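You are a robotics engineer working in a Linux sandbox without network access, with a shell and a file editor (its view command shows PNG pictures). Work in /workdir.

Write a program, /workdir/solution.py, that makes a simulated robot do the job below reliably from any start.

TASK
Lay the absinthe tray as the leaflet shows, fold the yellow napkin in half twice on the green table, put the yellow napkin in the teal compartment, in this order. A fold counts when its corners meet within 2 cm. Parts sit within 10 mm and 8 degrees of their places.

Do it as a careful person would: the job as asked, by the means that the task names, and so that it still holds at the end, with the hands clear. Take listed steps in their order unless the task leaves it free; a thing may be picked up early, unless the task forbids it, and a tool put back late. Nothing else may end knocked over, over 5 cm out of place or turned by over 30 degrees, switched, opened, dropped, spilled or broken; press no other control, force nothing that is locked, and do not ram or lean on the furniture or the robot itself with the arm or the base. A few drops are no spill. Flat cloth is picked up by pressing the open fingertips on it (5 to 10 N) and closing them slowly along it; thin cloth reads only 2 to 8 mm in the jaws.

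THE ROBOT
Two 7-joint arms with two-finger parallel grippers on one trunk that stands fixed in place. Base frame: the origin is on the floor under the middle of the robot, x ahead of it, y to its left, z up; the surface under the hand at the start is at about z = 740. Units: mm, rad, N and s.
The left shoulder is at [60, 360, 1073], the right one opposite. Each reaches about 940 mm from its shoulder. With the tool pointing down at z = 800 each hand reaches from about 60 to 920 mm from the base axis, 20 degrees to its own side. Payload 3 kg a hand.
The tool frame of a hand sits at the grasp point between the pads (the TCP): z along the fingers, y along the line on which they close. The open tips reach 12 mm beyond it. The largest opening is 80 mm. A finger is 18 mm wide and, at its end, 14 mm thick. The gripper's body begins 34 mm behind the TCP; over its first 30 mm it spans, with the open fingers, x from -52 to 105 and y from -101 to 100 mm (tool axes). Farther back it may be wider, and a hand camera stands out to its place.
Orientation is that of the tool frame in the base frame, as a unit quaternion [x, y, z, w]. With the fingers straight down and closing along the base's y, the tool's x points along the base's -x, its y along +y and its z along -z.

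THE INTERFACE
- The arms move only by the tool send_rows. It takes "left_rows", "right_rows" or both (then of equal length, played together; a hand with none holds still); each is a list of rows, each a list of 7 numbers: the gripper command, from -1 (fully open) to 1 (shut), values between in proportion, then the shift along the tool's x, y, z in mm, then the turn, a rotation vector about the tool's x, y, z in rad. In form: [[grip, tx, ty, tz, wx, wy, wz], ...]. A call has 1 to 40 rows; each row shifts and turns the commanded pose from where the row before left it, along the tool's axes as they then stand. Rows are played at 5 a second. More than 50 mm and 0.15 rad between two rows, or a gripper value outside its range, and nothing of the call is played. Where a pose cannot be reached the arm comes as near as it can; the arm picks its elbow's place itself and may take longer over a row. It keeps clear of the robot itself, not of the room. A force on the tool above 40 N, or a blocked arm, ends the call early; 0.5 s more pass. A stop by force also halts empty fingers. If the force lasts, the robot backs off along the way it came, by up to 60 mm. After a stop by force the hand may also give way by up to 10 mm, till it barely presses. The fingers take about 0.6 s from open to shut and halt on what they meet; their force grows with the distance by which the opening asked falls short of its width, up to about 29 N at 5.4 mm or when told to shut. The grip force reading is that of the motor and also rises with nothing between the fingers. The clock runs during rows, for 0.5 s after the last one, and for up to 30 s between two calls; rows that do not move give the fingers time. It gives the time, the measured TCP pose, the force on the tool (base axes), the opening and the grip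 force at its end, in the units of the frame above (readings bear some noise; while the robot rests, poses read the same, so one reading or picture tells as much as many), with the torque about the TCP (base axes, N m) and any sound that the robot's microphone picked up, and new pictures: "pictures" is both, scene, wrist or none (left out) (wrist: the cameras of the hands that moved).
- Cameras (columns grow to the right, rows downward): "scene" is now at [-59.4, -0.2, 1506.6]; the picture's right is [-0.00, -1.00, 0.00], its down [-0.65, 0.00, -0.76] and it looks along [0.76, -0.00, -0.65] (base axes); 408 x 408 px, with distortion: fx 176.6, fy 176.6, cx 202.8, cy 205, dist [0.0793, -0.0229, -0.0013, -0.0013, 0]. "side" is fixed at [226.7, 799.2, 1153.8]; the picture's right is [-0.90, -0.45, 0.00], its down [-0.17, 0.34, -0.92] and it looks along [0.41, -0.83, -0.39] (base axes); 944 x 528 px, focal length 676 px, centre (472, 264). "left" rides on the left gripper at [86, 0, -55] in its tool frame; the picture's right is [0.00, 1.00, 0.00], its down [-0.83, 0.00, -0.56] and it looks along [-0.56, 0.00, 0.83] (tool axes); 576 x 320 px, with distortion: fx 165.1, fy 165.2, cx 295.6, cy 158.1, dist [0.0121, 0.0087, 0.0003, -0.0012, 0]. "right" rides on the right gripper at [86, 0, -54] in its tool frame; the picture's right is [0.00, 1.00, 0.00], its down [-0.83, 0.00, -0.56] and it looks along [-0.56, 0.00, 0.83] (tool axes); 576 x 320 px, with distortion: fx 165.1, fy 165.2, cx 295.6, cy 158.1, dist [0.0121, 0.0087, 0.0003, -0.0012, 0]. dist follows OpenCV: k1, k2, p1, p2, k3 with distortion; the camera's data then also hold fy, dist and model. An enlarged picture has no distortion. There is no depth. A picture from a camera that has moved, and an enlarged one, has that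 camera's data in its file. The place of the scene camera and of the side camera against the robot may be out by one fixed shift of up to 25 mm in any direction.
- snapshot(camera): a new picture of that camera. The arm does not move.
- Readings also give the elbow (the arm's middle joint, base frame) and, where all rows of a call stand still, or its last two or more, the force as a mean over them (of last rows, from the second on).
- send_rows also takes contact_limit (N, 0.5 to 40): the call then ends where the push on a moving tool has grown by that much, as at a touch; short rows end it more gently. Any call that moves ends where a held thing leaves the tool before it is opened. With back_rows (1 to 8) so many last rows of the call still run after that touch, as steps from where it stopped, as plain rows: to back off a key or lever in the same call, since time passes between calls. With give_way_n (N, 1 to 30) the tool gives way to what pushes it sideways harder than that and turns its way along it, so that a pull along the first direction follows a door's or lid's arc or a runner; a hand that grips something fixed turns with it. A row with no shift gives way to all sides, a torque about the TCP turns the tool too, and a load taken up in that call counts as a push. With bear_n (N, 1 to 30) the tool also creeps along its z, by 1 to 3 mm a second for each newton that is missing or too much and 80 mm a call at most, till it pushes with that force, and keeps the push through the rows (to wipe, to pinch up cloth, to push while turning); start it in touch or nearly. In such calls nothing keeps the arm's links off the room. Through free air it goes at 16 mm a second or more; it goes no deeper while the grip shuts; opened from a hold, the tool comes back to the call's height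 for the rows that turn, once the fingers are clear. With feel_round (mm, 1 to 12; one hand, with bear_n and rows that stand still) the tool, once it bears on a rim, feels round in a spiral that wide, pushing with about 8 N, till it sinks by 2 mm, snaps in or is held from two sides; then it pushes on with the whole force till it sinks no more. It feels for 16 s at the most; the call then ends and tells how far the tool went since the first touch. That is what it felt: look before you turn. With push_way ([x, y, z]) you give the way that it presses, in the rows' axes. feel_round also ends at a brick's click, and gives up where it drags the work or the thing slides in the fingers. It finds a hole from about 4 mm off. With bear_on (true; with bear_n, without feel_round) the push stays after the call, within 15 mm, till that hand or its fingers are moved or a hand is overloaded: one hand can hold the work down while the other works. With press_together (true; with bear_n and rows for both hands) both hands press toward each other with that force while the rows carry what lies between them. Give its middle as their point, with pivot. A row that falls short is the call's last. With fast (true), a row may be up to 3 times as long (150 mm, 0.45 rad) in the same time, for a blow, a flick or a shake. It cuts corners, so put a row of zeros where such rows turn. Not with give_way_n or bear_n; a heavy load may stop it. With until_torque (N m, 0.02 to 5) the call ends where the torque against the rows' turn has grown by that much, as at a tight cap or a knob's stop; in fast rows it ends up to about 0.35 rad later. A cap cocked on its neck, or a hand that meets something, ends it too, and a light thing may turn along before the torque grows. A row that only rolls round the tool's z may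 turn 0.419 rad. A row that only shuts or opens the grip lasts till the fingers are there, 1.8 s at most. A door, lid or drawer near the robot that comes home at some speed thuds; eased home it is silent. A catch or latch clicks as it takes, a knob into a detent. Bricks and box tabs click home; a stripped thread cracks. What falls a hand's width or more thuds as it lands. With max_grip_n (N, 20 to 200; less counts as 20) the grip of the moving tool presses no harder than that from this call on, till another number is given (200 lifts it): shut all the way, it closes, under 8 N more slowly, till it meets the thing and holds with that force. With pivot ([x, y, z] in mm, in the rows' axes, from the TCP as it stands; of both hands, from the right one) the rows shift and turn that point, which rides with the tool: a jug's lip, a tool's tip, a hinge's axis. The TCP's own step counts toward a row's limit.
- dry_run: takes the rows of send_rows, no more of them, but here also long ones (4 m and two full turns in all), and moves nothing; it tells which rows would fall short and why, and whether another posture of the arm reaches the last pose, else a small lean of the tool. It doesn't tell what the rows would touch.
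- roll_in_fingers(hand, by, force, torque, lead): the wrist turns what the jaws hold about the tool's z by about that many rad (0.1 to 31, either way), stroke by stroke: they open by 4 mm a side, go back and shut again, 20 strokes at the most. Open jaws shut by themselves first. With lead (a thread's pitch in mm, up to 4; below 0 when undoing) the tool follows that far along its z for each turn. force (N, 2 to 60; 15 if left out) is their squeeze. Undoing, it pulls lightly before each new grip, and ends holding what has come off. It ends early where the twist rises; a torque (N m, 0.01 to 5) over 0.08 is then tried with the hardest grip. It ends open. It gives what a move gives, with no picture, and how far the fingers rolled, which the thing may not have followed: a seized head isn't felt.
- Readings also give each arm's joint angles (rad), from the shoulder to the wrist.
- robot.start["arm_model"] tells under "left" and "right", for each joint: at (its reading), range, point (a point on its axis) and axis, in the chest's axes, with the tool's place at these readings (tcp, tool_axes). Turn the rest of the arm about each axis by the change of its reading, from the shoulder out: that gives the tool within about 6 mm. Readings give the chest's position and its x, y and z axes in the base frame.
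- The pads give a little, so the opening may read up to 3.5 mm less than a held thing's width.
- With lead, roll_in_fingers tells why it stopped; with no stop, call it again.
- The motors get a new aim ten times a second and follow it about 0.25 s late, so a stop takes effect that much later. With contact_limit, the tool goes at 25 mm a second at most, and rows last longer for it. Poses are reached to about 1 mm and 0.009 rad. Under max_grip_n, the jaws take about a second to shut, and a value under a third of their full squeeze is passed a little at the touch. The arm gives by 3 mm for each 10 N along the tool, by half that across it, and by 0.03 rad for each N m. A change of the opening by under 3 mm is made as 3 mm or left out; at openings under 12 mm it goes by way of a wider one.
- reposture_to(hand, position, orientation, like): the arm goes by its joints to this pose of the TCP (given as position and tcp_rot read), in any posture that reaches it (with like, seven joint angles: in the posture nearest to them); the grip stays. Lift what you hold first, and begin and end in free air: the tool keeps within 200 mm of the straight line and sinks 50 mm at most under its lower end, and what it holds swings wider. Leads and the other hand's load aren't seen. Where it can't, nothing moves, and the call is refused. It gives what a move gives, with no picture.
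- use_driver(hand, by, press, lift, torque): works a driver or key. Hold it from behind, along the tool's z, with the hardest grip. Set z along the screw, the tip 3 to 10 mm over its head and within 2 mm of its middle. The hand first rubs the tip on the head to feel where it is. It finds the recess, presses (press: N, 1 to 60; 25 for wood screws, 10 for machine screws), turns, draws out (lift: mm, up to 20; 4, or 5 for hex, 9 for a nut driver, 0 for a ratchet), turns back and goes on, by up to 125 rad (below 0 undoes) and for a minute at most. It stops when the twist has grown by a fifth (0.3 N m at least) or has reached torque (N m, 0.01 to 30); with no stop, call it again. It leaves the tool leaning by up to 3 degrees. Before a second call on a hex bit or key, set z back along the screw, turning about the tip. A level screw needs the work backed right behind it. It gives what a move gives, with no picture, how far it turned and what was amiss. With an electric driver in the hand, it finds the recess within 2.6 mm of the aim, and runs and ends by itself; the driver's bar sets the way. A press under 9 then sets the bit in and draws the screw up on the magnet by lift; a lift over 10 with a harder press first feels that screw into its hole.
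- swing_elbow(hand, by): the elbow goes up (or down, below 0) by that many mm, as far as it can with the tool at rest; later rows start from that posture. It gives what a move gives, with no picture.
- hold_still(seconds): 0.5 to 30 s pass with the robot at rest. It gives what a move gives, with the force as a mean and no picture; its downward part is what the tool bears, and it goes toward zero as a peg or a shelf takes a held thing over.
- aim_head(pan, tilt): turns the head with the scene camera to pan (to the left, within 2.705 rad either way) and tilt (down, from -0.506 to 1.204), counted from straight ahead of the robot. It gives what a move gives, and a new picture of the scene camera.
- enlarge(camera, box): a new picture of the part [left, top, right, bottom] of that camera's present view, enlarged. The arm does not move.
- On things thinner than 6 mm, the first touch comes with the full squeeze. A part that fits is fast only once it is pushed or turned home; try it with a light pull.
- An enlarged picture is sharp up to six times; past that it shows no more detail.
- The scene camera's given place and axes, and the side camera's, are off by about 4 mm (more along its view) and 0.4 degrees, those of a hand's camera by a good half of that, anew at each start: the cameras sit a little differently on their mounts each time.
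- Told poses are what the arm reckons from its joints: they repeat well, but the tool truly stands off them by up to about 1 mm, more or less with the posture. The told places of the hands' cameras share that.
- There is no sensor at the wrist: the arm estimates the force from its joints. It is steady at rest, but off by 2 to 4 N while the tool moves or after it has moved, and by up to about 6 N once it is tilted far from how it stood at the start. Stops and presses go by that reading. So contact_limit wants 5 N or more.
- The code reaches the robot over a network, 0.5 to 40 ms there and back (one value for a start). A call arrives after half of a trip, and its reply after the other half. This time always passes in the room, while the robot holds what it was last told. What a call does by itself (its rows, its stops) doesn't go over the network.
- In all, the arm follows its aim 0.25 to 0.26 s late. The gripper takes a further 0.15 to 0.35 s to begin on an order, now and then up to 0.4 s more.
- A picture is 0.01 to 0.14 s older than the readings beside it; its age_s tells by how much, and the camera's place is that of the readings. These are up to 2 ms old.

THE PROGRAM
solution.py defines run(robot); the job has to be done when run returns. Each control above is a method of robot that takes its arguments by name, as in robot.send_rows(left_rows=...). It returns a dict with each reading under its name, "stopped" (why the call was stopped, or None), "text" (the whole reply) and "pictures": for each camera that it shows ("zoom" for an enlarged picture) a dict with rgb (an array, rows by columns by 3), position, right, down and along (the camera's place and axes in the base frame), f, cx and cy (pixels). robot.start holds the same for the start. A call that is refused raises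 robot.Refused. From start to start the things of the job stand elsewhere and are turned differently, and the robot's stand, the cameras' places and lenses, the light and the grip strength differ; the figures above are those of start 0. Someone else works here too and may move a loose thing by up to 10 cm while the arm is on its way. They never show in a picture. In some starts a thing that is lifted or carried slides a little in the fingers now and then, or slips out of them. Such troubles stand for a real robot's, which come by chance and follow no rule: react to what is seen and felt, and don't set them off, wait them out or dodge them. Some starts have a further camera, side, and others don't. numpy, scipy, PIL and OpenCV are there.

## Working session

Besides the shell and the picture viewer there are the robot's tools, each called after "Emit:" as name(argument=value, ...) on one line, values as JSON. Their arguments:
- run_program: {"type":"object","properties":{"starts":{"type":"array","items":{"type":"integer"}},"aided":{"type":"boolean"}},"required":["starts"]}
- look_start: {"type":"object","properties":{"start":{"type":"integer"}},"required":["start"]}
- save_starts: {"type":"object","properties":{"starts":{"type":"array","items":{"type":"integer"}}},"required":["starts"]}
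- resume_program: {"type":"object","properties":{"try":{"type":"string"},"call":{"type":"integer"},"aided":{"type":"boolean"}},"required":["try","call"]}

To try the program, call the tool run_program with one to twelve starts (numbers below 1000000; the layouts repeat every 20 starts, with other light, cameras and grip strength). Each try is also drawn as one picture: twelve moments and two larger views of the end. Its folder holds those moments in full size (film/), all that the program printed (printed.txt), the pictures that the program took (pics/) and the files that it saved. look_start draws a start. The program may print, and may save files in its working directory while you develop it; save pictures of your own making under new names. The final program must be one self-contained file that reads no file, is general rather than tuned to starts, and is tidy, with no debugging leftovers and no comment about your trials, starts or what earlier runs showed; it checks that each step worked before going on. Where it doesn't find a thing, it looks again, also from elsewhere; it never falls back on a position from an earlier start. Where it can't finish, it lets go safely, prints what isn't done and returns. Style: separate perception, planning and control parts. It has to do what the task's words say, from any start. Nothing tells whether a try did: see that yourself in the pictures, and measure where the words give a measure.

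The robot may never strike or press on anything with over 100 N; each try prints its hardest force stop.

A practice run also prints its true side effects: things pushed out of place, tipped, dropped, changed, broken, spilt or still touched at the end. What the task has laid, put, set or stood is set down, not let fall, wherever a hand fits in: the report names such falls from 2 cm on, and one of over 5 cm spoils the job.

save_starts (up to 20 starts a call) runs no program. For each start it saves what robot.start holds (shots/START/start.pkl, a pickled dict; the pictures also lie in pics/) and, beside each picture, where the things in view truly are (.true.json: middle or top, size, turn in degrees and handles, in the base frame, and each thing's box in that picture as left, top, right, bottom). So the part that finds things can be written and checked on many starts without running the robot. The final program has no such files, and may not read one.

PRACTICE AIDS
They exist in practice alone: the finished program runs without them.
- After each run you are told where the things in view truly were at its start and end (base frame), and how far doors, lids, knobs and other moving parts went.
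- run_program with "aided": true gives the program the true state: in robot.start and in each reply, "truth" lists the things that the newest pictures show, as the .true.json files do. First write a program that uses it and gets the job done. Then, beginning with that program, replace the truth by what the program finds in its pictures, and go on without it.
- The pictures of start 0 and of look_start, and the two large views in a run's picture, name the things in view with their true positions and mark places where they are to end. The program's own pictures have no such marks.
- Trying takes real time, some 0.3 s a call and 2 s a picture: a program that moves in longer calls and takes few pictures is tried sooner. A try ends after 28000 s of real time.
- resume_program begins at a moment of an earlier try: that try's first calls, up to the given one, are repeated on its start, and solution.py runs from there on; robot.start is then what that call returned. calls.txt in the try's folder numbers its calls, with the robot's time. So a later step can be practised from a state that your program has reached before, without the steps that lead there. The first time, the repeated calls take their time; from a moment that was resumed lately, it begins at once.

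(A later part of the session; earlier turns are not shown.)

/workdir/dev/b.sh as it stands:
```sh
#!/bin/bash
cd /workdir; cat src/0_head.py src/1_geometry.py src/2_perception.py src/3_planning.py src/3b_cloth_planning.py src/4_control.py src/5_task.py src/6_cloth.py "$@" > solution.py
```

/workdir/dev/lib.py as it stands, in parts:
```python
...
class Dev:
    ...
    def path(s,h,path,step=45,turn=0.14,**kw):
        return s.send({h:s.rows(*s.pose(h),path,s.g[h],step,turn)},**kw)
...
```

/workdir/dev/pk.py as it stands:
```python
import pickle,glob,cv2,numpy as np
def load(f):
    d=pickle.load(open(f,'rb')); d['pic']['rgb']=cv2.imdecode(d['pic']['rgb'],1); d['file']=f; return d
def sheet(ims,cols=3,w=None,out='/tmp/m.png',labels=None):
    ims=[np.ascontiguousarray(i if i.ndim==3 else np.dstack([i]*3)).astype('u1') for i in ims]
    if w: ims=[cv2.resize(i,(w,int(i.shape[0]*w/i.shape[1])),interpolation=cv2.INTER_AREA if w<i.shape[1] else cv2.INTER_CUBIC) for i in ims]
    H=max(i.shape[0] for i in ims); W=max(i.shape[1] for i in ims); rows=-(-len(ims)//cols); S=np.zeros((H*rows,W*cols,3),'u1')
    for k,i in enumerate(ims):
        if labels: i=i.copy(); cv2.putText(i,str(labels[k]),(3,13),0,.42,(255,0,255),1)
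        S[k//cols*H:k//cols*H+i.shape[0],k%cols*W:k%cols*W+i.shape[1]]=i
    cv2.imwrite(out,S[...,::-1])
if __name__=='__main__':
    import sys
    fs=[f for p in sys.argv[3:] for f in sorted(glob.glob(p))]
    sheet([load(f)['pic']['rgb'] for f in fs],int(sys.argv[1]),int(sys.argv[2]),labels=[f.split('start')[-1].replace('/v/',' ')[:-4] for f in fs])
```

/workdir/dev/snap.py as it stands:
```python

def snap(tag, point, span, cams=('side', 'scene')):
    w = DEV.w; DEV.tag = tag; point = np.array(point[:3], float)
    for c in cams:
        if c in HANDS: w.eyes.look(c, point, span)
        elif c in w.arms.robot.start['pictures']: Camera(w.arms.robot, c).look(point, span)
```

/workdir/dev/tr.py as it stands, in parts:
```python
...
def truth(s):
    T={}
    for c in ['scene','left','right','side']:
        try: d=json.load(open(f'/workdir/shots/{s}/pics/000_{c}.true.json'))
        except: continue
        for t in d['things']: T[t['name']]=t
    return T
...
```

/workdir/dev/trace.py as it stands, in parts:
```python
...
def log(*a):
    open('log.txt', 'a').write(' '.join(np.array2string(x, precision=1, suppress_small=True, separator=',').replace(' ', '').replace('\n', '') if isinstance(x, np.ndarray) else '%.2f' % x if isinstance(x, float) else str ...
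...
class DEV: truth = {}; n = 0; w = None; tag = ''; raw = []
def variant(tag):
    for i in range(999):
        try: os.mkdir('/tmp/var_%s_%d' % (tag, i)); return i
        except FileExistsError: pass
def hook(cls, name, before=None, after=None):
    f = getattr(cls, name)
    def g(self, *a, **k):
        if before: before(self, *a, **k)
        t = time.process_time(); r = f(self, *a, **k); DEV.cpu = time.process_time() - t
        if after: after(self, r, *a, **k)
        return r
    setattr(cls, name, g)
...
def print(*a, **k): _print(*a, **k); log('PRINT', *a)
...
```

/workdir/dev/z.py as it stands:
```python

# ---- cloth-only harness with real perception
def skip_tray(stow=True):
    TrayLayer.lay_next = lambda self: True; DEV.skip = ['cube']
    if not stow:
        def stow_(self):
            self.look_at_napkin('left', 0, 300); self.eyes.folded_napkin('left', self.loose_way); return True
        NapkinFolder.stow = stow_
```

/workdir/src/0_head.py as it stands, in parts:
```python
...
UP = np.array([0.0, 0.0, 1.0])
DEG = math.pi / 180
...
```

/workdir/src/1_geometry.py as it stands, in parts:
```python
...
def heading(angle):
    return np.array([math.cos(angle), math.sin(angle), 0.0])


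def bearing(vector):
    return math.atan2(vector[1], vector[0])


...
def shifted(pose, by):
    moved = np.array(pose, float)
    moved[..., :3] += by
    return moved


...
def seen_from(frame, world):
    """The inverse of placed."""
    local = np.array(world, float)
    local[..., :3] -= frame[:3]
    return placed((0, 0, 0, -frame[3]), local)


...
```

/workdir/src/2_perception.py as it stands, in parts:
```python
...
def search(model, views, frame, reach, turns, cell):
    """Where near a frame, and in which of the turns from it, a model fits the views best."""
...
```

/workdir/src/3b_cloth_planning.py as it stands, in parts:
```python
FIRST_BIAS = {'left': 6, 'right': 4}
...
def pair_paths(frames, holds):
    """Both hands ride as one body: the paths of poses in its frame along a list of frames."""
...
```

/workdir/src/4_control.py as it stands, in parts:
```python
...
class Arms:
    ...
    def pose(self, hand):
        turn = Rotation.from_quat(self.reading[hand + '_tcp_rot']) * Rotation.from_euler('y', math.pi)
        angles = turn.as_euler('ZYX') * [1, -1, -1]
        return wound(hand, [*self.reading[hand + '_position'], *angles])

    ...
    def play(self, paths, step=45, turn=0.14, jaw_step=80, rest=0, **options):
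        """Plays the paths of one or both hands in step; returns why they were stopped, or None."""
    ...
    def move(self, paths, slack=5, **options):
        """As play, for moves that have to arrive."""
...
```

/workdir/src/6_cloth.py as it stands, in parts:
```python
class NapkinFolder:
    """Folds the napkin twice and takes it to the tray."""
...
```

View /tmp/m.png

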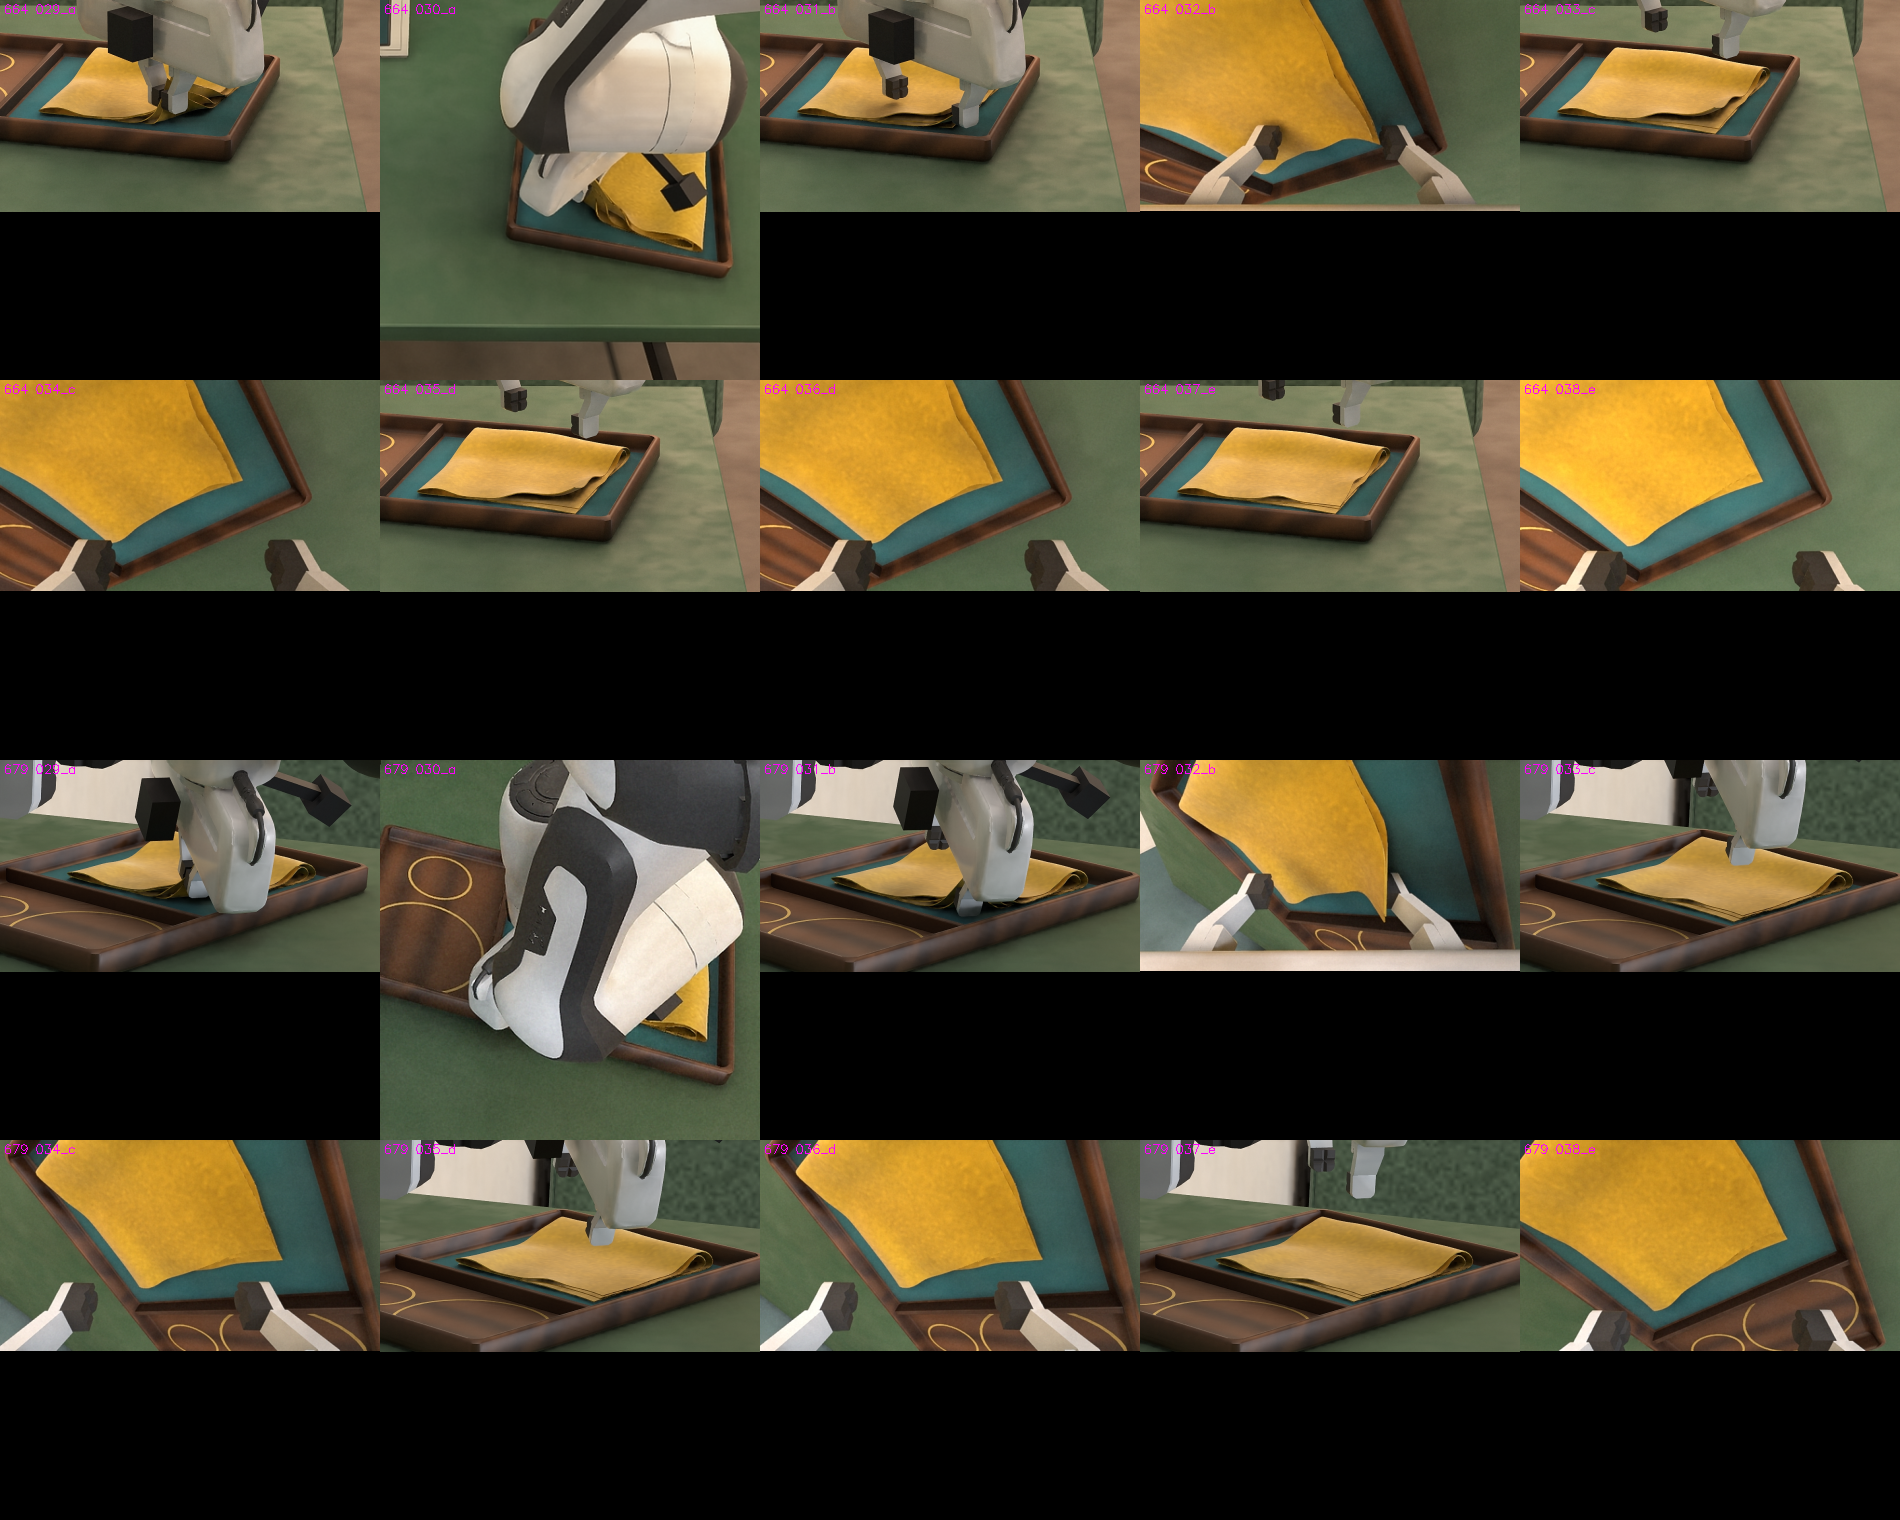

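```bash
cd /workdir && grep -v "  rec" runs/079_start684/log.txt | head -12 | cut -c1-220; grep -h -A3 "sides" runs/079_start664/log.txt | cut -c1-200; python3 dev/pk.py 4 390 'runs/079_start684/v/00[89]*' 'runs/079_start684/v/01[0-8]*'; ls runs/079_start684/film; sed -n 1,40p runs/079_start684/calls.txt | cut -c1-200
```

```text
VARIANT 2 #0
NAP edge err -1.39 #16
NAP sides err [[0.2,-1.],[1.8,1.4],[-0.7,2.],[-1.8,-2.]] #20
LANE F 418.61 [544.6,-100.] later 2.4 cpu 0.6 #20
  STOP left None [-1.,0.7,-4.4] [597.2,136.5,779.1,-1.5,-0.,0.] [0.2,0.6,0.2,2.1,-0.3,0.5,-1.] [] #25
  STOP right None [-1.4,-1.1,-4.2] [612.7,-124.1,779.5,1.6,-0.,-0.] [0.4,0.6,0.,2.,-0.1,0.5,-1.1] [] #25
NAP pinch 2.30 2.30 #25
NAP strip 0.52 y -42 [[31,-32],[2,2],[-294,-31],[-271,-24]] hang 42 #36
NAP edge err -1.60 #41
NAP clamp True 3.60 2.30 lean 27 F [1.5,-0.3,7.8] #46
NAP B [-27.7,23.7] 6.7 [[26,-35],[2,0]] #51
  REFUSED reposture right [571.4,-68.7,939.8,1.8,-0.,-0.2] #56
NAP sides err [[2.5,-0.],[1.7,1.3],[-1.3,1.8],[1.,-2.5]] #22
LANE F 419.47 [545.5,-100.] later 2.4 cpu 0.6 #22
NAP pinch 2.00 2.00 #27
NAP strip 0.49 y -44 [[0,2],[-10,-4],[-305,-12],[-302,-7]] hang 29 #39
00_0s.png
01_31s.png
02_50s.png
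03_71s.png
04_98s.png
05_119s.png
06_134s.png
07_163s.png
08_201s.png
09_241s.png
10_273s.png
11_320s.png
1 1.0 s send_rows
2 2.9 s send_rows
3 2.9 s enlarge
4 3.0 s enlarge
5 3.0 s enlarge
6 3.0 s enlarge
7 4.7 s send_rows
8 4.8 s enlarge
9 4.8 s enlarge
10 6.4 s send_rows
11 6.5 s enlarge
12 6.5 s enlarge
13 23.0 s send_rows
14 25.9 s send_rows
15 25.9 s enlarge
16 26.0 s enlarge
17 31.4 s send_rows
18 37.1 s send_rows
19 37.1 s enlarge
20 37.2 s enlarge
21 39.8 s send_rows
22 41.5 s send_rows
23 50.3 s send_rows
24 51.4 s send_rows
25 52.3 s send_rows
26 54.8 s send_rows
27 60.2 s send_rows
28 62.2 s send_rows
29 63.5 s send_rows
30 64.4 s send_rows
31 65.7 s send_rows
32 70.0 s send_rows
33 71.3 s reposture_to
34 72.5 s reposture_to
35 79.8 s send_rows
36 79.8 s enlarge
37 84.0 s send_rows
38 84.0 s enlarge
39 89.2 s send_rows
40 89.2 s enlarge
```

View /tmp/m.png

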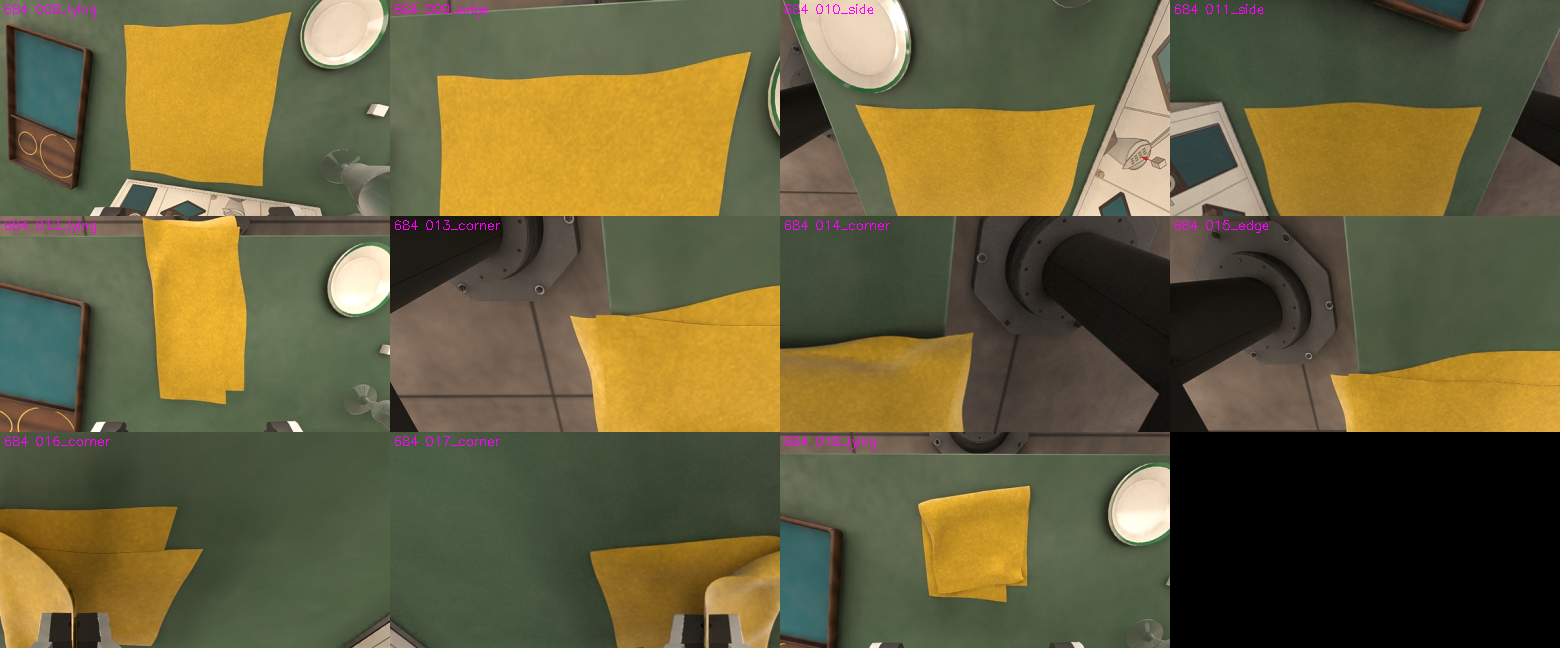

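```bash
cd /workdir && python3 - <<'EOF'
import glob,re,numpy as np
rows=[]
for f in sorted(glob.glob('runs/*/log.txt')):
    for l in open(f):
        if l.startswith('NAP strip'):
            m=re.search(r'\[\[.*\]\]',l)
            if m:
                try: C=np.array(eval(m.group(0)))
                except Exception: continue
                if C.shape[0]!=4: continue
                d1=C[0,:2]-C[1,:2]; d2=C[3,:2]-C[2,:2]
                rows.append((f.split('/')[1],d1,d2,max(np.hypot(*d1),np.hypot(*d2))))
            break
print(len(rows)); m=np.array([r[3] for r in rows]); print(np.percentile(m,[10,50,75,90,95,100]))
for r in rows:
    if r[3]>16: print(r)
EOF
```

```text
112
[  9.21954446  11.3137085  302.08732162 303.07870258 303.10559216
 304.13319451]
('059_start241', array([302,  -5]), array([296,  -4]), np.float64(302.0413878924542))
('059_start242', array([303,  -6]), array([300,  -2]), np.float64(303.0594001181947))
('059_start243', array([302,  -8]), array([300,  -4]), np.float64(302.105941682715))
('059_start245', array([302,  -9]), array([300,  -7]), np.float64(302.1340761979688))
('059_start247', array([304,  -6]), array([299,  -2]), np.float64(304.059204761178))
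('059_start250', array([303,  -5]), array([297,  -4]), np.float64(303.0412513173743))
('059_start251', array([302,  -5]), array([297,  -1]), np.float64(302.0413878924542))
('059_start257', array([303,  -8]), array([296,  -8]), np.float64(303.10559216220344))
('059_start259', array([302,  -8]), array([298,  -6]), np.float64(302.105941682715))
('061_start263', array([304,  -7]), array([302,  -1]), np.float64(304.08058142538465))
('061_start264', array([303,  -7]), array([301,  -1]), np.float64(303.08084729985825))
('061_start265', array([303,  -6]), array([301,  -1]), np.float64(303.0594001181947))
('061_start276', array([295,  -4]), array([290,  30]), np.float64(295.0271173977063))
('062_start300', array([300,  -3]), array([297,   3]), np.float64(300.01499962501873))
('062_start301', array([303,  -8]), array([300,  -2]), np.float64(303.10559216220344))
('062_start304', array([304,  -9]), array([299,  -4]), np.float64(304.13319450530224))
('062_start305', array([303,  -8]), array([301,  -4]), np.float64(303.10559216220344))
('062_start308', array([303,  -7]), array([299,  -5]), np.float64(303.08084729985825))
('062_start319', array([303,  -6]), array([296,  -6]), np.float64(303.0594001181947))
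('062_start320', array([300,  -2]), array([290,   0]), np.float64(300.00666659259423))
('062_start321', array([304,  -7]), array([300,  -3]), np.float64(304.08058142538465))
('062_start324', array([302,  -7]), array([301,  -3]), np.float64(302.08111493438315))
('062_start325', array([303,  -3]), array([299,  -2]), np.float64(303.014851121195))
('062_start328', array([302,  -6]), array([300,   4]), np.float64(302.0595967685847))
('062_start339', array([302,  -8]), array([301,  -2]), np.float64(302.105941682715))
('064_start341', array([302,  -5]), array([300,  -1]), np.float64(302.0413878924542))
('064_start345', array([302,  -4]), array([298,  -4]), np.float64(302.026488904533))
('064_start348', array([303,  -4]), array([301,   2]), np.float64(303.0264014900352))
('064_start361', array([303,  -4]), array([297,  -4]), np.float64(303.0264014900352))
('064_start364', array([303,  -4]), array([301,   2]), np.float64(303.0264014900352))
('064_start365', array([302,  -8]), array([300,  -4]), np.float64(302.105941682715))
('064_start368', array([303,  -6]), array([301,   0]), np.float64(303.0594001181947))
('064_start379', array([303,  -6]), array([301,  -1]), np.float64(303.0594001181947))
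('064_start381', array([303,  -7]), array([299,  -7]), np.float64(303.08084729985825))
('064_start384', array([303,  -7]), array([301,  -4]), np.float64(303.08084729985825))
('064_start399', array([303,  -8]), array([302,  -2]), np.float64(303.10559216220344))
('064_start401', array([303,  -5]), array([298,  -5]), np.float64(303.0412513173743))
('071_start540', array([-8, 16]), array([-3,  3]), np.float64(17.88854381999832))
('079_start684', array([ 29, -34]), array([23,  7]), np.float64(44.68780594300866))
```

```bash
cd /workdir && python3 - <<'EOF'
import glob,re,numpy as np
rows=[]
for f in sorted(glob.glob('runs/*/log.txt')):
    for l in open(f):
        if l.startswith('NAP strip'):
            m=re.search(r'\[\[.*\]\]',l)
            if m:
                try: C=np.array(eval(m.group(0)))[:,:2]
                except Exception: continue
                if C.shape[0]!=4: continue
                o=min((((0,1),(3,2)),((0,3),(1,2))),key=lambda o:sum(np.hypot(*(C[a]-C[b])) for a,b in o))
                d=[C[a]-C[b] for a,b in o]
                rows.append((f.split('/')[1],*d,max(np.hypot(*x) for x in d)))
            break
print(len(rows)); m=np.array([r[3] for r in rows]); print(np.percentile(m,[10,50,75,90,95,100]))
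for r in rows:
    if r[3]>14.5 or r[0]>'075': print(r)
EOF
```

```text
112
[ 9.21954446 10.29563014 11.40175425 12.04159458 13.29503646 44.68780594]
('061_start276', array([ 12, -41]), array([ 7, -7]), np.float64(42.720018726587654))
('062_start320', array([13, -7]), array([ 3, -5]), np.float64(14.7648230602334))
('071_start540', array([-8, 16]), array([-3,  3]), np.float64(17.88854381999832))
('075_start601', array([8, 8]), array([4, 3]), np.float64(11.313708498984761))
('075_start604', array([7, 7]), array([4, 6]), np.float64(9.899494936611665))
('075_start605', array([12,  7]), array([5, 8]), np.float64(13.892443989449804))
('075_start608', array([10,  8]), array([5, 4]), np.float64(12.806248474865697))
('075_start619', array([9, 8]), array([2, 5]), np.float64(12.041594578792296))
('075_start621', array([8, 8]), array([4, 3]), np.float64(11.313708498984761))
('078_start641', array([8, 8]), array([4, 3]), np.float64(11.313708498984761))
('078_start644', array([8, 8]), array([6, 3]), np.float64(11.313708498984761))
('078_start645', array([12,  4]), array([5, 3]), np.float64(12.649110640673518))
('078_start659', array([9, 6]), array([4, 3]), np.float64(10.816653826391969))
('078_start661', array([10,  6]), array([4, 3]), np.float64(11.661903789690601))
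('078_start728', array([12,  7]), array([5, 5]), np.float64(13.892443989449804))
('079_start664', array([10,  6]), array([3, 5]), np.float64(11.661903789690601))
('079_start665', array([10,  7]), array([2, 5]), np.float64(12.206555615733702))
('079_start679', array([8, 7]), array([4, 3]), np.float64(10.63014581273465))
('079_start681', array([8, 9]), array([3, 4]), np.float64(12.041594578792296))
('079_start684', array([ 29, -34]), array([23,  7]), np.float64(44.68780594300866))
('079_start699', array([10,  6]), array([5, 4]), np.float64(11.661903789690601))
```

```bash
cd /workdir && grep FIRST_BIAS old/src_z/3b* | head -1; cat > dev/z7.py <<'EOF'
def tell(tag, path):
    p = path[-1]; snap(tag, [*p[:2], 765], 150, ('side',) if 'side' in DEV.w.arms.robot.start['pictures'] else ('scene',))
    way = bearing(path[-1] - path[0]); C = DEV.truth['napkin']
    log('NAP', tag, 'S %.1f' % max(np.linalg.norm(a - b) for a in C for b in C), seen_from([*p[:2], 746, way], C)[[0, 3, 2, 1]].round().astype(int))
def lay(self, path):
    arms, v = self.arms, DEV.v; way = heading(bearing(path[-1] - path[0])); path = [p.copy() for p in path]
    lean, up, forward, opening = [(0, 14, -4, 76), (22, 16, 0, 50), (15, 12, 0, 60)][v]
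    for p, k in zip(path[2:], (0.3, 0.7, 1)): p[5] += k * lean * DEG
    path[-1] = shifted(path[-1], way * forward + UP * up)
    arms.move({'right': path[1:]}, step=15, slack=10); tell('a', path)
    arms.play({'right': [np.append(path[-1], opening)]}, rest=4); tell('b', path)
    arms.play({'right': [shifted(path[-1], way * 15 + UP * 15), shifted(path[-1], way * 20 + UP * 60)]}, step=10); tell('c', path)
def filmed(self, frames, holds, **options):
    frames = np.array(frames)
    for f in frames:
        self.arms.move(pair_paths([f], holds), slack=12, **options); snap('film', [*f[:2], 820], 380, ('side',))
def _tips(s, r, p):
    log('NAP push hand', DEV.w.arms.pose('left')[:2], 'true tip', DEV.truth['napkin'][:, 0].min(), 'seen', r[0, :2], 'expected', p[:2])
def setup():
    skip_tray(); DEV.v = variant('z7') % 3; log('VARIANT', DEV.v); NapkinFolder.lay_in_tray = lay
    FIRST_BIAS.update(left=9, right=5.5); hook(Eyes, 'loose_tips', after=_tips)
    def after(s, r, frames, *a, **k): snap('film', [*frames[-1][:2], 820], 380, ('side',))
    hook(NapkinFolder, 'carry', after=after)
EOF
bash dev/b.sh dev/trace.py dev/snap.py dev/z.py dev/z7.py
```

```text
FIRST_BIAS = {'left': 1, 'right': 2}
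```

Emit:
run_program(starts=[684,685,701,704,705,719], aided=true)

```text
start 684: the program ran to its end; ended at 218 s after 110 calls; force stops 0; side effects: none; picture: runs/080_start684/film.png
truly, at the start (base frame, mm): walnut serving tray middle [656.0, -367.0, 751.0], turned -104.0 degrees; corked water carafe middle [804.0, 340.0, 794.0], turned -155.0 degrees; green-rimmed saucer middle [481.0, 226.0, 749.0], turned 16.0 degrees; absinthe glass middle [694.0, 286.0, 803.0], turned -21.0 degrees; slotted spoon middle [551.0, 387.0, 760.0], turned 178.0 degrees; sugar cube middle [593.0, 309.0, 748.0], turned 170.0 degrees; yellow napkin middle [616.0, 4.0, 740.0], its own corners [[453.0, 154.0, 741.0], [466.0, -148.0, 741.0], [770.0, -140.0, 741.0], [756.0, 162.0, 741.0]], 100% lying open; green table top [770.0, 0.0, 740.0], turned -90.0 degrees; teal compartment top [592.0, -351.0, 746.0], turned -104.0 degrees; spoon rest middle [570.0, 386.0, 749.0], turned -92.0 degrees; leaflet middle [883.0, 65.0, 873.0], turned -88.0 degrees
truly, at the end (base frame, mm): walnut serving tray middle [656.0, -367.0, 751.0], turned -104.0 degrees; corked water carafe middle [804.0, 340.0, 794.0], turned -155.0 degrees; green-rimmed saucer middle [481.0, 226.0, 749.0], turned 16.0 degrees; absinthe glass middle [694.0, 286.0, 803.0], turned -21.0 degrees; slotted spoon middle [551.0, 387.0, 760.0], turned 178.0 degrees; sugar cube middle [593.0, 309.0, 748.0], turned 170.0 degrees; yellow napkin middle [593.0, -375.0, 757.0], its own corners [[740.0, -409.0, 747.0], [534.0, -291.0, 748.0], [543.0, -274.0, 748.0], [548.0, -264.0, 747.0]], 33% lying open; green table top [770.0, 0.0, 740.0], turned -90.0 degrees; teal compartment top [592.0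, -351.0, 746.0], turned -104.0 degrees; spoon rest middle [570.0, 386.0, 749.0], turned -92.0 degrees
Not done: putting the napkin in the teal compartment (the napkin is not seen lying within the compartment)

start 685: the program ran to its end; ended at 224 s after 112 calls; force stops 0; side effects: none; picture: runs/080_start685/film.png
truly, at the start (base frame, mm): walnut serving tray middle [605.0, -377.0, 751.0], turned -17.0 degrees; corked water carafe middle [696.0, 284.0, 794.0], turned -79.0 degrees; green-rimmed saucer middle [504.0, 263.0, 749.0], turned -80.0 degrees; absinthe glass middle [518.0, 469.0, 803.0], turned -133.0 degrees; slotted spoon middle [601.0, 375.0, 760.0], turned 180.0 degrees; sugar cube middle [718.0, 182.0, 748.0], turned 168.0 degrees; yellow napkin middle [650.0, 3.0, 740.0], its own corners [[483.0, 149.0, 741.0], [504.0, -153.0, 741.0], [808.0, -137.0, 741.0], [786.0, 165.0, 741.0]], 100% lying open; green table top [770.0, 0.0, 740.0], turned -90.0 degrees; teal compartment top [586.0, -440.0, 746.0], turned -17.0 degrees; spoon rest middle [620.0, 375.0, 749.0], turned -90.0 degrees
truly, at the end (base frame, mm): walnut serving tray middle [605.0, -377.0, 751.0], turned -17.0 degrees; corked water carafe middle [696.0, 284.0, 794.0], turned -79.0 degrees; green-rimmed saucer middle [504.0, 263.0, 749.0], turned -80.0 degrees; absinthe glass middle [518.0, 469.0, 803.0], turned -133.0 degrees; slotted spoon middle [601.0, 375.0, 760.0], turned 180.0 degrees; sugar cube middle [718.0, 182.0, 748.0], turned 168.0 degrees; yellow napkin middle [577.0, -433.0, 752.0], its own corners [[545.0, -349.0, 755.0], [544.0, -347.0, 756.0], [526.0, -436.0, 754.0], [517.0, -356.0, 752.0]], 27% lying open; green table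 top [770.0, 0.0, 740.0], turned -90.0 degrees; teal compartment top [586.0, -440.0, 746.0], turned -17.0 degrees; spoon rest middle [620.0, 375.0, 749.0], turned -90.0 degrees

start 701: the program ran to its end; ended at 271 s after 130 calls; force stops 0; side effects: none; picture: runs/080_start701/film.png
truly, at the start (base frame, mm): walnut serving tray middle [505.0, -369.0, 751.0], turned -168.0 degrees; corked water carafe middle [699.0, 450.0, 794.0], turned -124.0 degrees; green-rimmed saucer middle [469.0, 252.0, 749.0], turned -116.0 degrees; absinthe glass middle [608.0, 263.0, 803.0], turned -152.0 degrees; slotted spoon middle [464.0, 412.0, 760.0], turned 166.0 degrees; sugar cube middle [714.0, 240.0, 748.0], turned 143.0 degrees; yellow napkin middle [516.0, 4.0, 740.0], its own corners [[353.0, 154.0, 741.0], [366.0, -148.0, 741.0], [670.0, -141.0, 741.0], [656.0, 162.0, 741.0]], 100% lying open; green table top [670.0, 0.0, 740.0], turned -90.0 degrees; teal compartment top [491.0, -305.0, 746.0], turned -168.0 degrees; leaflet middle [811.0, -128.0, 873.0], turned -93.0 degrees; spoon rest middle [482.0, 408.0, 749.0], turned -104.0 degrees
truly, at the end (base frame, mm): walnut serving tray middle [505.0, -369.0, 751.0], turned -168.0 degrees; corked water carafe middle [699.0, 450.0, 794.0], turned -124.0 degrees; green-rimmed saucer middle [469.0, 252.0, 749.0], turned -116.0 degrees; absinthe glass middle [608.0, 263.0, 803.0], turned -152.0 degrees; slotted spoon middle [464.0, 412.0, 760.0], turned 166.0 degrees; sugar cube middle [714.0, 240.0, 748.0], turned 143.0 degrees; yellow napkin middle [419.0, 130.0, 745.0], its own corners [[349.0, 207.0, 741.0], [329.0, 153.0, 741.0], [330.0, 173.0, 742.0], [325.0, 175.0, 741.0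]], 30% lying open; green table top [670.0, 0.0, 740.0], turned -90.0 degrees; teal compartment top [491.0, -305.0, 746.0], turned -168.0 degrees; spoon rest middle [482.0, 408.0, 749.0], turned -104.0 degrees; leaflet middle [811.0, -128.0, 873.0], turned -93.0 degrees
Not done: putting the napkin in the teal compartment (given up after 6 tries)

start 704: the program ran to its end; ended at 221 s after 113 calls; force stops 0; side effects: none; picture: runs/080_start704/film.png
truly, at the start (base frame, mm): walnut serving tray middle [656.0, -367.0, 751.0], turned -104.0 degrees; corked water carafe middle [804.0, 340.0, 794.0], turned -155.0 degrees; green-rimmed saucer middle [481.0, 226.0, 749.0], turned 16.0 degrees; absinthe glass middle [694.0, 286.0, 803.0], turned -21.0 degrees; slotted spoon middle [551.0, 387.0, 760.0], turned 178.0 degrees; sugar cube middle [593.0, 308.0, 748.0], turned 170.0 degrees; yellow napkin middle [616.0, 4.0, 740.0], its own corners [[453.0, 154.0, 741.0], [466.0, -148.0, 741.0], [770.0, -141.0, 741.0], [756.0, 162.0, 741.0]], 100% lying open; green table top [770.0, 0.0, 740.0], turned -90.0 degrees; teal compartment top [591.0, -351.0, 746.0], turned -104.0 degrees; spoon rest middle [570.0, 386.0, 749.0], turned -92.0 degrees; leaflet middle [883.0, 65.0, 873.0], turned -88.0 degrees
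truly, at the end (base frame, mm): walnut serving tray middle [656.0, -367.0, 751.0], turned -104.0 degrees; corked water carafe middle [804.0, 340.0, 794.0], turned -155.0 degrees; green-rimmed saucer middle [481.0, 226.0, 749.0], turned 16.0 degrees; absinthe glass middle [694.0, 286.0, 803.0], turned -21.0 degrees; slotted spoon middle [551.0, 387.0, 760.0], turned 178.0 degrees; sugar cube middle [593.0, 308.0, 748.0], turned 170.0 degrees; yellow napkin middle [592.0, -360.0, 749.0], its own corners [[544.0, -270.0, 748.0], [539.0, -277.0, 748.0], [541.0, -284.0, 750.0], [549.0, -281.0, 747.0]], 28% lying open; green table top [770.0, 0.0, 740.0], turned -90.0 degrees; teal compartment top [591.0, -351.0, 746.0], turned -104.0 degrees; spoon rest middle [570.0, 386.0, 749.0], turned -92.0 degrees

start 705: the program ran to its end; ended at 229 s after 125 calls; force stops 1, the hardest at 40 N; side effects: none; picture: runs/080_start705/film.png
truly, at the start (base frame, mm): walnut serving tray middle [605.0, -377.0, 751.0], turned -17.0 degrees; corked water carafe middle [696.0, 284.0, 794.0], turned -79.0 degrees; green-rimmed saucer middle [504.0, 263.0, 749.0], turned -80.0 degrees; absinthe glass middle [517.0, 469.0, 803.0], turned -133.0 degrees; slotted spoon middle [601.0, 375.0, 760.0], turned 180.0 degrees; sugar cube middle [718.0, 183.0, 748.0], turned 168.0 degrees; yellow napkin middle [650.0, 3.0, 740.0], its own corners [[483.0, 149.0, 741.0], [504.0, -153.0, 741.0], [808.0, -137.0, 741.0], [786.0, 165.0, 741.0]], 100% lying open; green table top [770.0, 0.0, 740.0], turned -90.0 degrees; teal compartment top [586.0, -440.0, 746.0], turned -17.0 degrees; spoon rest middle [620.0, 375.0, 749.0], turned -90.0 degrees; leaflet middle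 [938.0, -10.0, 873.0], turned -84.0 degrees
truly, at the end (base frame, mm): walnut serving tray middle [605.0, -377.0, 751.0], turned -17.0 degrees; corked water carafe middle [696.0, 284.0, 794.0], turned -79.0 degrees; green-rimmed saucer middle [504.0, 263.0, 749.0], turned -80.0 degrees; absinthe glass middle [517.0, 469.0, 803.0], turned -133.0 degrees; slotted spoon middle [601.0, 375.0, 760.0], turned 180.0 degrees; sugar cube middle [718.0, 183.0, 748.0], turned 168.0 degrees; yellow napkin middle [469.0, -38.0, 723.0], its own corners [[610.0, 31.0, 741.0], [400.0, 12.0, 648.0], [398.0, 16.0, 627.0], [586.0, 61.0, 741.0]], 42% lying open; green table top [770.0, 0.0, 740.0], turned -90.0 degrees; teal compartment top [586.0, -440.0, 746.0], turned -17.0 degrees; spoon rest middle [620.0, 375.0, 749.0], turned -90.0 degrees; leaflet middle [938.0, -10.0, 873.0], turned -84.0 degrees
Looking again: stopped in row 5 (right hand): the held thing left the tool; the commanded pose is now the measured one
Looking again: the napkin is not seen lying folded once
Looking again: the napkin is not seen lying folded once
Not done: the second fold, putting the napkin in the teal compartment (given up after 4 tries)

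start 719: the program ran to its end; ended at 261 s after 131 calls; force stops 0; side effects: none; picture: runs/080_start719/film.png
truly, at the start (base frame, mm): walnut serving tray middle [637.0, -381.0, 751.0], turned -22.0 degrees; corked water carafe middle [810.0, 212.0, 794.0], turned 175.0 degrees; green-rimmed saucer middle [526.0, 243.0, 749.0], turned -25.0 degrees; absinthe glass middle [634.0, 485.0, 803.0], turned 75.0 degrees; slotted spoon middle [543.0, 376.0, 760.0], turned 177.0 degrees; sugar cube middle [776.0, 412.0, 748.0], turned 60.0 degrees; yellow napkin middle [616.0, 4.0, 740.0], its own corners [[453.0, 154.0, 741.0], [466.0, -148.0, 741.0], [770.0, -141.0, 741.0], [756.0, 162.0, 741.0]], 100% lying open; green table top [770.0, 0.0, 740.0], turned -90.0 degrees; teal compartment top [612.0, -442.0, 746.0], turned -22.0 degrees; spoon rest middle [562.0, 375.0, 749.0], turned -93.0 degrees
truly, at the end (base frame, mm): walnut serving tray middle [637.0, -381.0, 751.0], turned -22.0 degrees; corked water carafe middle [810.0, 212.0, 794.0], turned 175.0 degrees; green-rimmed saucer middle [526.0, 243.0, 749.0], turned -25.0 degrees; absinthe glass middle [634.0, 485.0, 803.0], turned 75.0 degrees; slotted spoon middle [543.0, 376.0, 760.0], turned 177.0 degrees; sugar cube middle [776.0, 412.0, 748.0], turned 60.0 degrees; yellow napkin middle [612.0, -454.0, 756.0], its own corners [[720.0, -437.0, 759.0], [558.0, -372.0, 748.0], [569.0, -352.0, 747.0], [582.0, -347.0, 747.0]], 31% lying open; green table top [770.0, 0.0, 740.0], turned -90.0 degrees; teal compartment top [612.0, -442.0, 746.0], turned -22.0 degrees; spoon rest middle [562.0, 375.0, 749.0], turned -93.0 degrees
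Not done: putting the napkin in the teal compartment (the napkin is not seen lying within the compartment)
```

```bash
cd /workdir; for r in runs/080*; do echo $r; grep -vE "  rec|sides|edge err|hanging|STOP.*None.*\[\]|REFUSED|tips|LANE" $r/log.txt | sed 's/ #[0-9]*$//; s/NAP //; s/ F \[.*//' | cut -c1-200 | tr '\n' '|' | cut -c1-1500; echo; done; python3 dev/pk.py 4 460 'runs/080_start684/v/*_film.pkl' 'runs/080_start704/v/*_film.pkl'
```

```text
runs/080_start684
VARIANT 0|pinch 2.10 2.30|strip 0.53 y -43 [[30,-29],[2,3],[-294,-27],[-273,-22]] hang 40|clamp True 3.10 2.60 lean 27|B [-18.7,15.2] 3.0 [[27,-35],[2,0]]|folded S 58.8 [[24,27],[-10,0],[-6,-6],[-8,-22]] way -127 B [[36,-38],[12,-2],[5,-5],[-10,-1]]|folded S 59.4 [[25,27],[-10,1],[-6,-6],[-8,-22]] way -10 B |push hand [705.5,50.8] true tip 480.00 seen [480.1,101.8] expected [481.6,91.]|push hand [585.,71.9] true tip 397.00 seen [397.2,111.9] expected [382.2,108.6]|push hand [569.7,75.2] true tip 382.00 seen [378.2,113.5] expected [382.2,104.]|folded S 60.3 [[25,27],[-10,0],[-6,-6],[-9,-22]] way -7 B |over S 60.3 [[25,27],[-10,0],[-6,-6],[-9,-22]] hang 35 y 101|clamp True 2.60 lean 27|diagonal -15.3 off 7.5|a S 210.6 [[-176,-94,1],[-1,-4,57],[-2,3,56],[-4,17,48]]|b S 240.6 [[-175,-95,1],[49,-7,1],[43,2,2],[33,19,2]]|c S 240.6 [[-175,-95,1],[49,-7,1],[43,2,2],[33,19,2]]|end S 240.6 [[176,30],[-63,3],[-59,-7],[-54,-26]] False centre [23.,6.8,11.] t 218.30|lies centre [-21.1,11.5,11.] corners [36.,-20.8,1.5] way 121|PRINT Not done: putting the napkin in the teal compartment (the napkin is not seen lying within the compartment)|

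runs/080_start685
VARIANT 2|pinch 2.30 2.30|strip 0.49 y -41 [[31,-31],[3,1],[-275,-26],[-271,-19]] hang 34|clamp True 3.20 3.50 lean 27|B [-37.8,5.4] 7.4 [[17,-23],[-4,6]]|folded S 84.0 [[12,35],[-20,20],[3,-48],[5,-7]] way -125 B [[20,-24],[0,6],[-64,-28],[-23,-23]]|folded S 86.5 [[8,25],[-22,7],[6,-59],[8,27]] way 5 B |push hand [714.2,65.] true tip 505.00 seen [515.3,55.7] expected [507.3,46.]|push hand [568.5,51.6] true tip 397.00 seen [407.6,26.4] expected [383.6,34.6]|push hand [553.5,50.9] true tip 382.00 seen [392.1,23.2] expected [383.6,15.2]|folded S 87.1 [[8,25],[-23,6],[7,-59],[8,28]] way 12 B |over S 87.1 [[8,25],[-23,6],[7,-59],[8,28]] hang 36 y 10|clamp True 4.80 lean 27|diagonal 23.2 off -18.8|a S 71.6 [[5,-2,50],[23,15,31],[-20,48,12],[7,0,58]]|b S 82.1 [[31,-5,35],[51,20,12],[-21,50,7],[32,-3,39]]|c S 90.8 [[48,-7,9],[55,21,6],[-20,50,8],[50,-7,10]]|end S 90.8 [[8,25],[-18,13],[3,-64],[7,26]] True centre [-10.4,4.3,6.] t 223.90|lies centre [10.4,4.3,6.] corners [84.9,14.6,8.2] way 118|

runs/080_start701
VARIANT 1|pinch 1.90 1.90|strip 0.52 y -25 [[25,-24],[-3,7],[-300,-21],[-278,-14]] hang 41|clamp True 3.00 2.70 lean 27|B [-27.6,24.6] 6.4 [[23,-33],[1,0]]|folded S 54.6 [[22,23],[-9,-1],[-4,-2],[-10,-21]] way -128 B [[33,-39],[14,-6],[12,-10],[-6,-1]]|folded S 55.3 [[23,23],[-8,0],[-4,-3],[-10,-21]] way -7 B |push hand [637.9,82.7] true tip 412.00 seen [393.3,108.] expected [413.3,110.8]|push hand [487.1,101.7] true tip 327.00 seen [308.5,168.1] expected [283.5,127.3]|folded S 55.5 [[23,23],[-9,0],[-4,-2],[-11,-20]] way -23 B |over S 55.5 [[23,23],[-9,0],[-4,-2],[-11,-20]] hang -8 y 171|folded S 55.5 [[23,23],[-9,0],[-4,-2],[-11,-20]] way -24 B |folded S 57.0 [[24,24],[-9,0],[-5,-3],[-11,-21]] way -23 B |folded S 56.6 [[23,24],[-9,0],[-4,-3],[-11,-21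]] way -22 B |folded S 56.6 [[23,24],[-9,0],[-4,-3],[-11,-21]] way -22 B |PRINT Not done: putting the napkin in the teal compartment (given up after 6 tries)|

runs/080_start704
VARIANT 1|pinch 1.90 1.90|strip 0.49 y -42 [[-2,-1],[-12,-7],[-310,-14],[-305,-9]] hang 25|clamp True 2.90 2.60 lean 27|B [1.1,3.] -2.6 [[-1,0],[-6,-7]]|folded S 13.4 [[-1,5],[8,-2],[-2,-4],[-5,0]] way -138 B [[15,-3],[8,-11],[6,-1],[10,2]]|folded S 13.6 [[-1,5],[8,-1],[-2,-4],[-5,0]] way -2 B |push hand [734.,58.9] true tip 508.00 seen [489.5,59.3] expected [512.,67.5]|push hand [585.4,64.6] true tip 404.00 seen [386.4,72.] expected [385.4,72.5]|push hand [563.1,66.2] true tip 382.00 seen [361.4,76.1] expected [385.4,81.2]|folded S 13.2 [[0,6],[8,-2],[-3,-4],[-5,0]] way -5 B |over S 13.2 [[0,6],[8,-2],[-3,-4],[-5,0]] hang 28 y 82|clamp True 3.10 lean 27|diagonal -6.7 off -0.1|a S 15.3 [[5,-4,50],[0,-5,39],[4,3,52],[5,2,52]]|b S 15.0 [[24,-2,35],[20,-2,23],[21,7,32],[24,7,35]]|c S 14.5 [[43,-1,2],[31,0,1],[32,9,4],[39,7,2]]|end S 14.5 [[-1,8],[6,-1],[-1,-6],[-4,0]] True centre [8.7,2.2,3.] t 220.80|lies centre [-7.7,4.6,3.] corners [87.7,4.1,2.2] way 121|

runs/080_start705
VARIANT 0|pinch 2.00 2.00|strip 0.49 y -41 [[30,-32],[1,2],[-271,-29],[-270,-23]] hang 35|  STOP left stopped in row 13 (right hand): the force on the tool passed its limit [-0.4,-0.9,-143.7] [439.4,18.3,757.8,-1.6,-0.,-0.5] [1.3,0.7,-0.6,2.3,-1.5,-0.,0.7] []|  STOP right stopped in row 13 (right hand): the force on the tool passed its limit [-14.6,-1.5,-140.8] [440.4,-115.9,760.7,1.6,-0.,0.4] [0.5,0.5,-0.,2.4,-2.,0.2,0.9] []|clamp False 79.90 79.90 lean 26|strip 0.46 y -51 [[28,-32],[0,2],[-246,-31],[-257,-24]] hang 31|clamp True 2.80 1.70 lean 27|  STOP left stopped in row 5 (right hand): the held thing left the tool; the comma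 [0.1,-0.5,0.3] [407.6,3.3,827.3,-1.5,0.,-0.] [0.4,0.3,0.4,2.4,-0.3,0.4,-0.5] []|  STOP right stopped in row 5 (right hand): the held thing left the tool; the comma [0.5,-0.4,-1.1] [417.7,-138.3,825.9,1.6,0.,0.] [-0.,0.2,0.5,2.7,-0.3,0.3,-0.9] []|PRINT Looking again: stopped in row 5 (right hand): the held thing left the tool; the commanded pose is now the measured one|  see table 8 12 fit 0.77 err [-4.7,0.,0.,0.] moved 11|  see leaflet 8 12 fit 0.77 err [1.2,0.1,0.,0.4] moved 1|  see tray 8 12 fit 0.86 err [-0.8,1.4,0.,-0.3] moved 0|  see rest 8 12 fit 0.80 err [0.4,-0.9,0.,0.] moved 0|  see saucer 8 12 fit 0.87 err [0.6,0.4,0.,0.] moved 0|  see carafe 8 12 fit 0.52 err [-0.1,0.,0.,0.] moved 0|  see spoon 8 12 fit 0.65 err [0.3,-0.8,0.,-0.5] moved 1|  see cube 8 12 fit 0.48 err [-0.5,-0.8,0.,-0.8] moved 1|  see glass 8 12 fit 0.30 err [1.8,0.3,0.,-0.

runs/080_start719
VARIANT 2|pinch 2.10 2.10|strip 0.53 y -25 [[29,-30],[1,2],[-297,-27],[-274,-21]] hang 38|clamp True 3.30 3.00 lean 27|B [-16.8,12.5] 2.4 [[27,-35],[1,1]]|folded S 67.0 [[28,29],[-8,4],[-10,-7],[-11,-26]] way -132 B [[48,-42],[28,-3],[19,1],[0,5]]|folded S 66.5 [[28,28],[-7,4],[-10,-7],[-11,-26]] way -10 B |push hand [760.,74.7] true tip 532.00 seen [537.9,128.4] expected [535.4,114.2]|push hand [586.8,105.3] true tip 399.00 seen [406.8,141.5] expected [382.8,141.1]|push hand [565.7,108.3] true tip 386.00 seen [391.8,153.6] expected [382.8,131.1]|push hand [558.5,110.4] true tip 385.00 seen [390.3,155.7] expected [382.8,140.5]|folded S 68.5 [[29,29],[-8,4],[-10,-7],[-11,-26]] way -12 B |over S 68.5 [[29,29],[-8,4],[-10,-7],[-11,-26]] hang 32 y 145|clamp False 79.80 lean 13|folded S 67.7 [[30,27],[-6,4],[-11,-6],[-13,-25]] way -9 B |folded S 67.7 [[30,27],[-6,4],[-11,-6],[-13,-25]] way -9 B |over S 67.7 [[30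,27],[-6,4],[-11,-6],[-13,-25]] hang 34 y 135|clamp True 2.70 lean 27|diagonal -21.3 off 13.7|a S 153.2 [[-88,-101,13],[11,-14,52],[6,0,58],[1,19,48]]|b S 170.3 [[-88,-101,13],[33,-8,31],[31,3,36],[28,23,19]]|c S 174.9 [[-88,-101,13],[48,-9,1],[49,5,1],[35,22,2]]|end S 174.9 [[124,30],[-39,6],[-45,-7],[-40,-29]] False centre [4.2,-11.,10.] t 261.10|lies centre [-10.8,4.9,10.] corners [62.,-20.8,4.2] way 113|PRINT Not done: putting the napkin in the teal compartment (the napkin is not seen lying within the compartment)|
```

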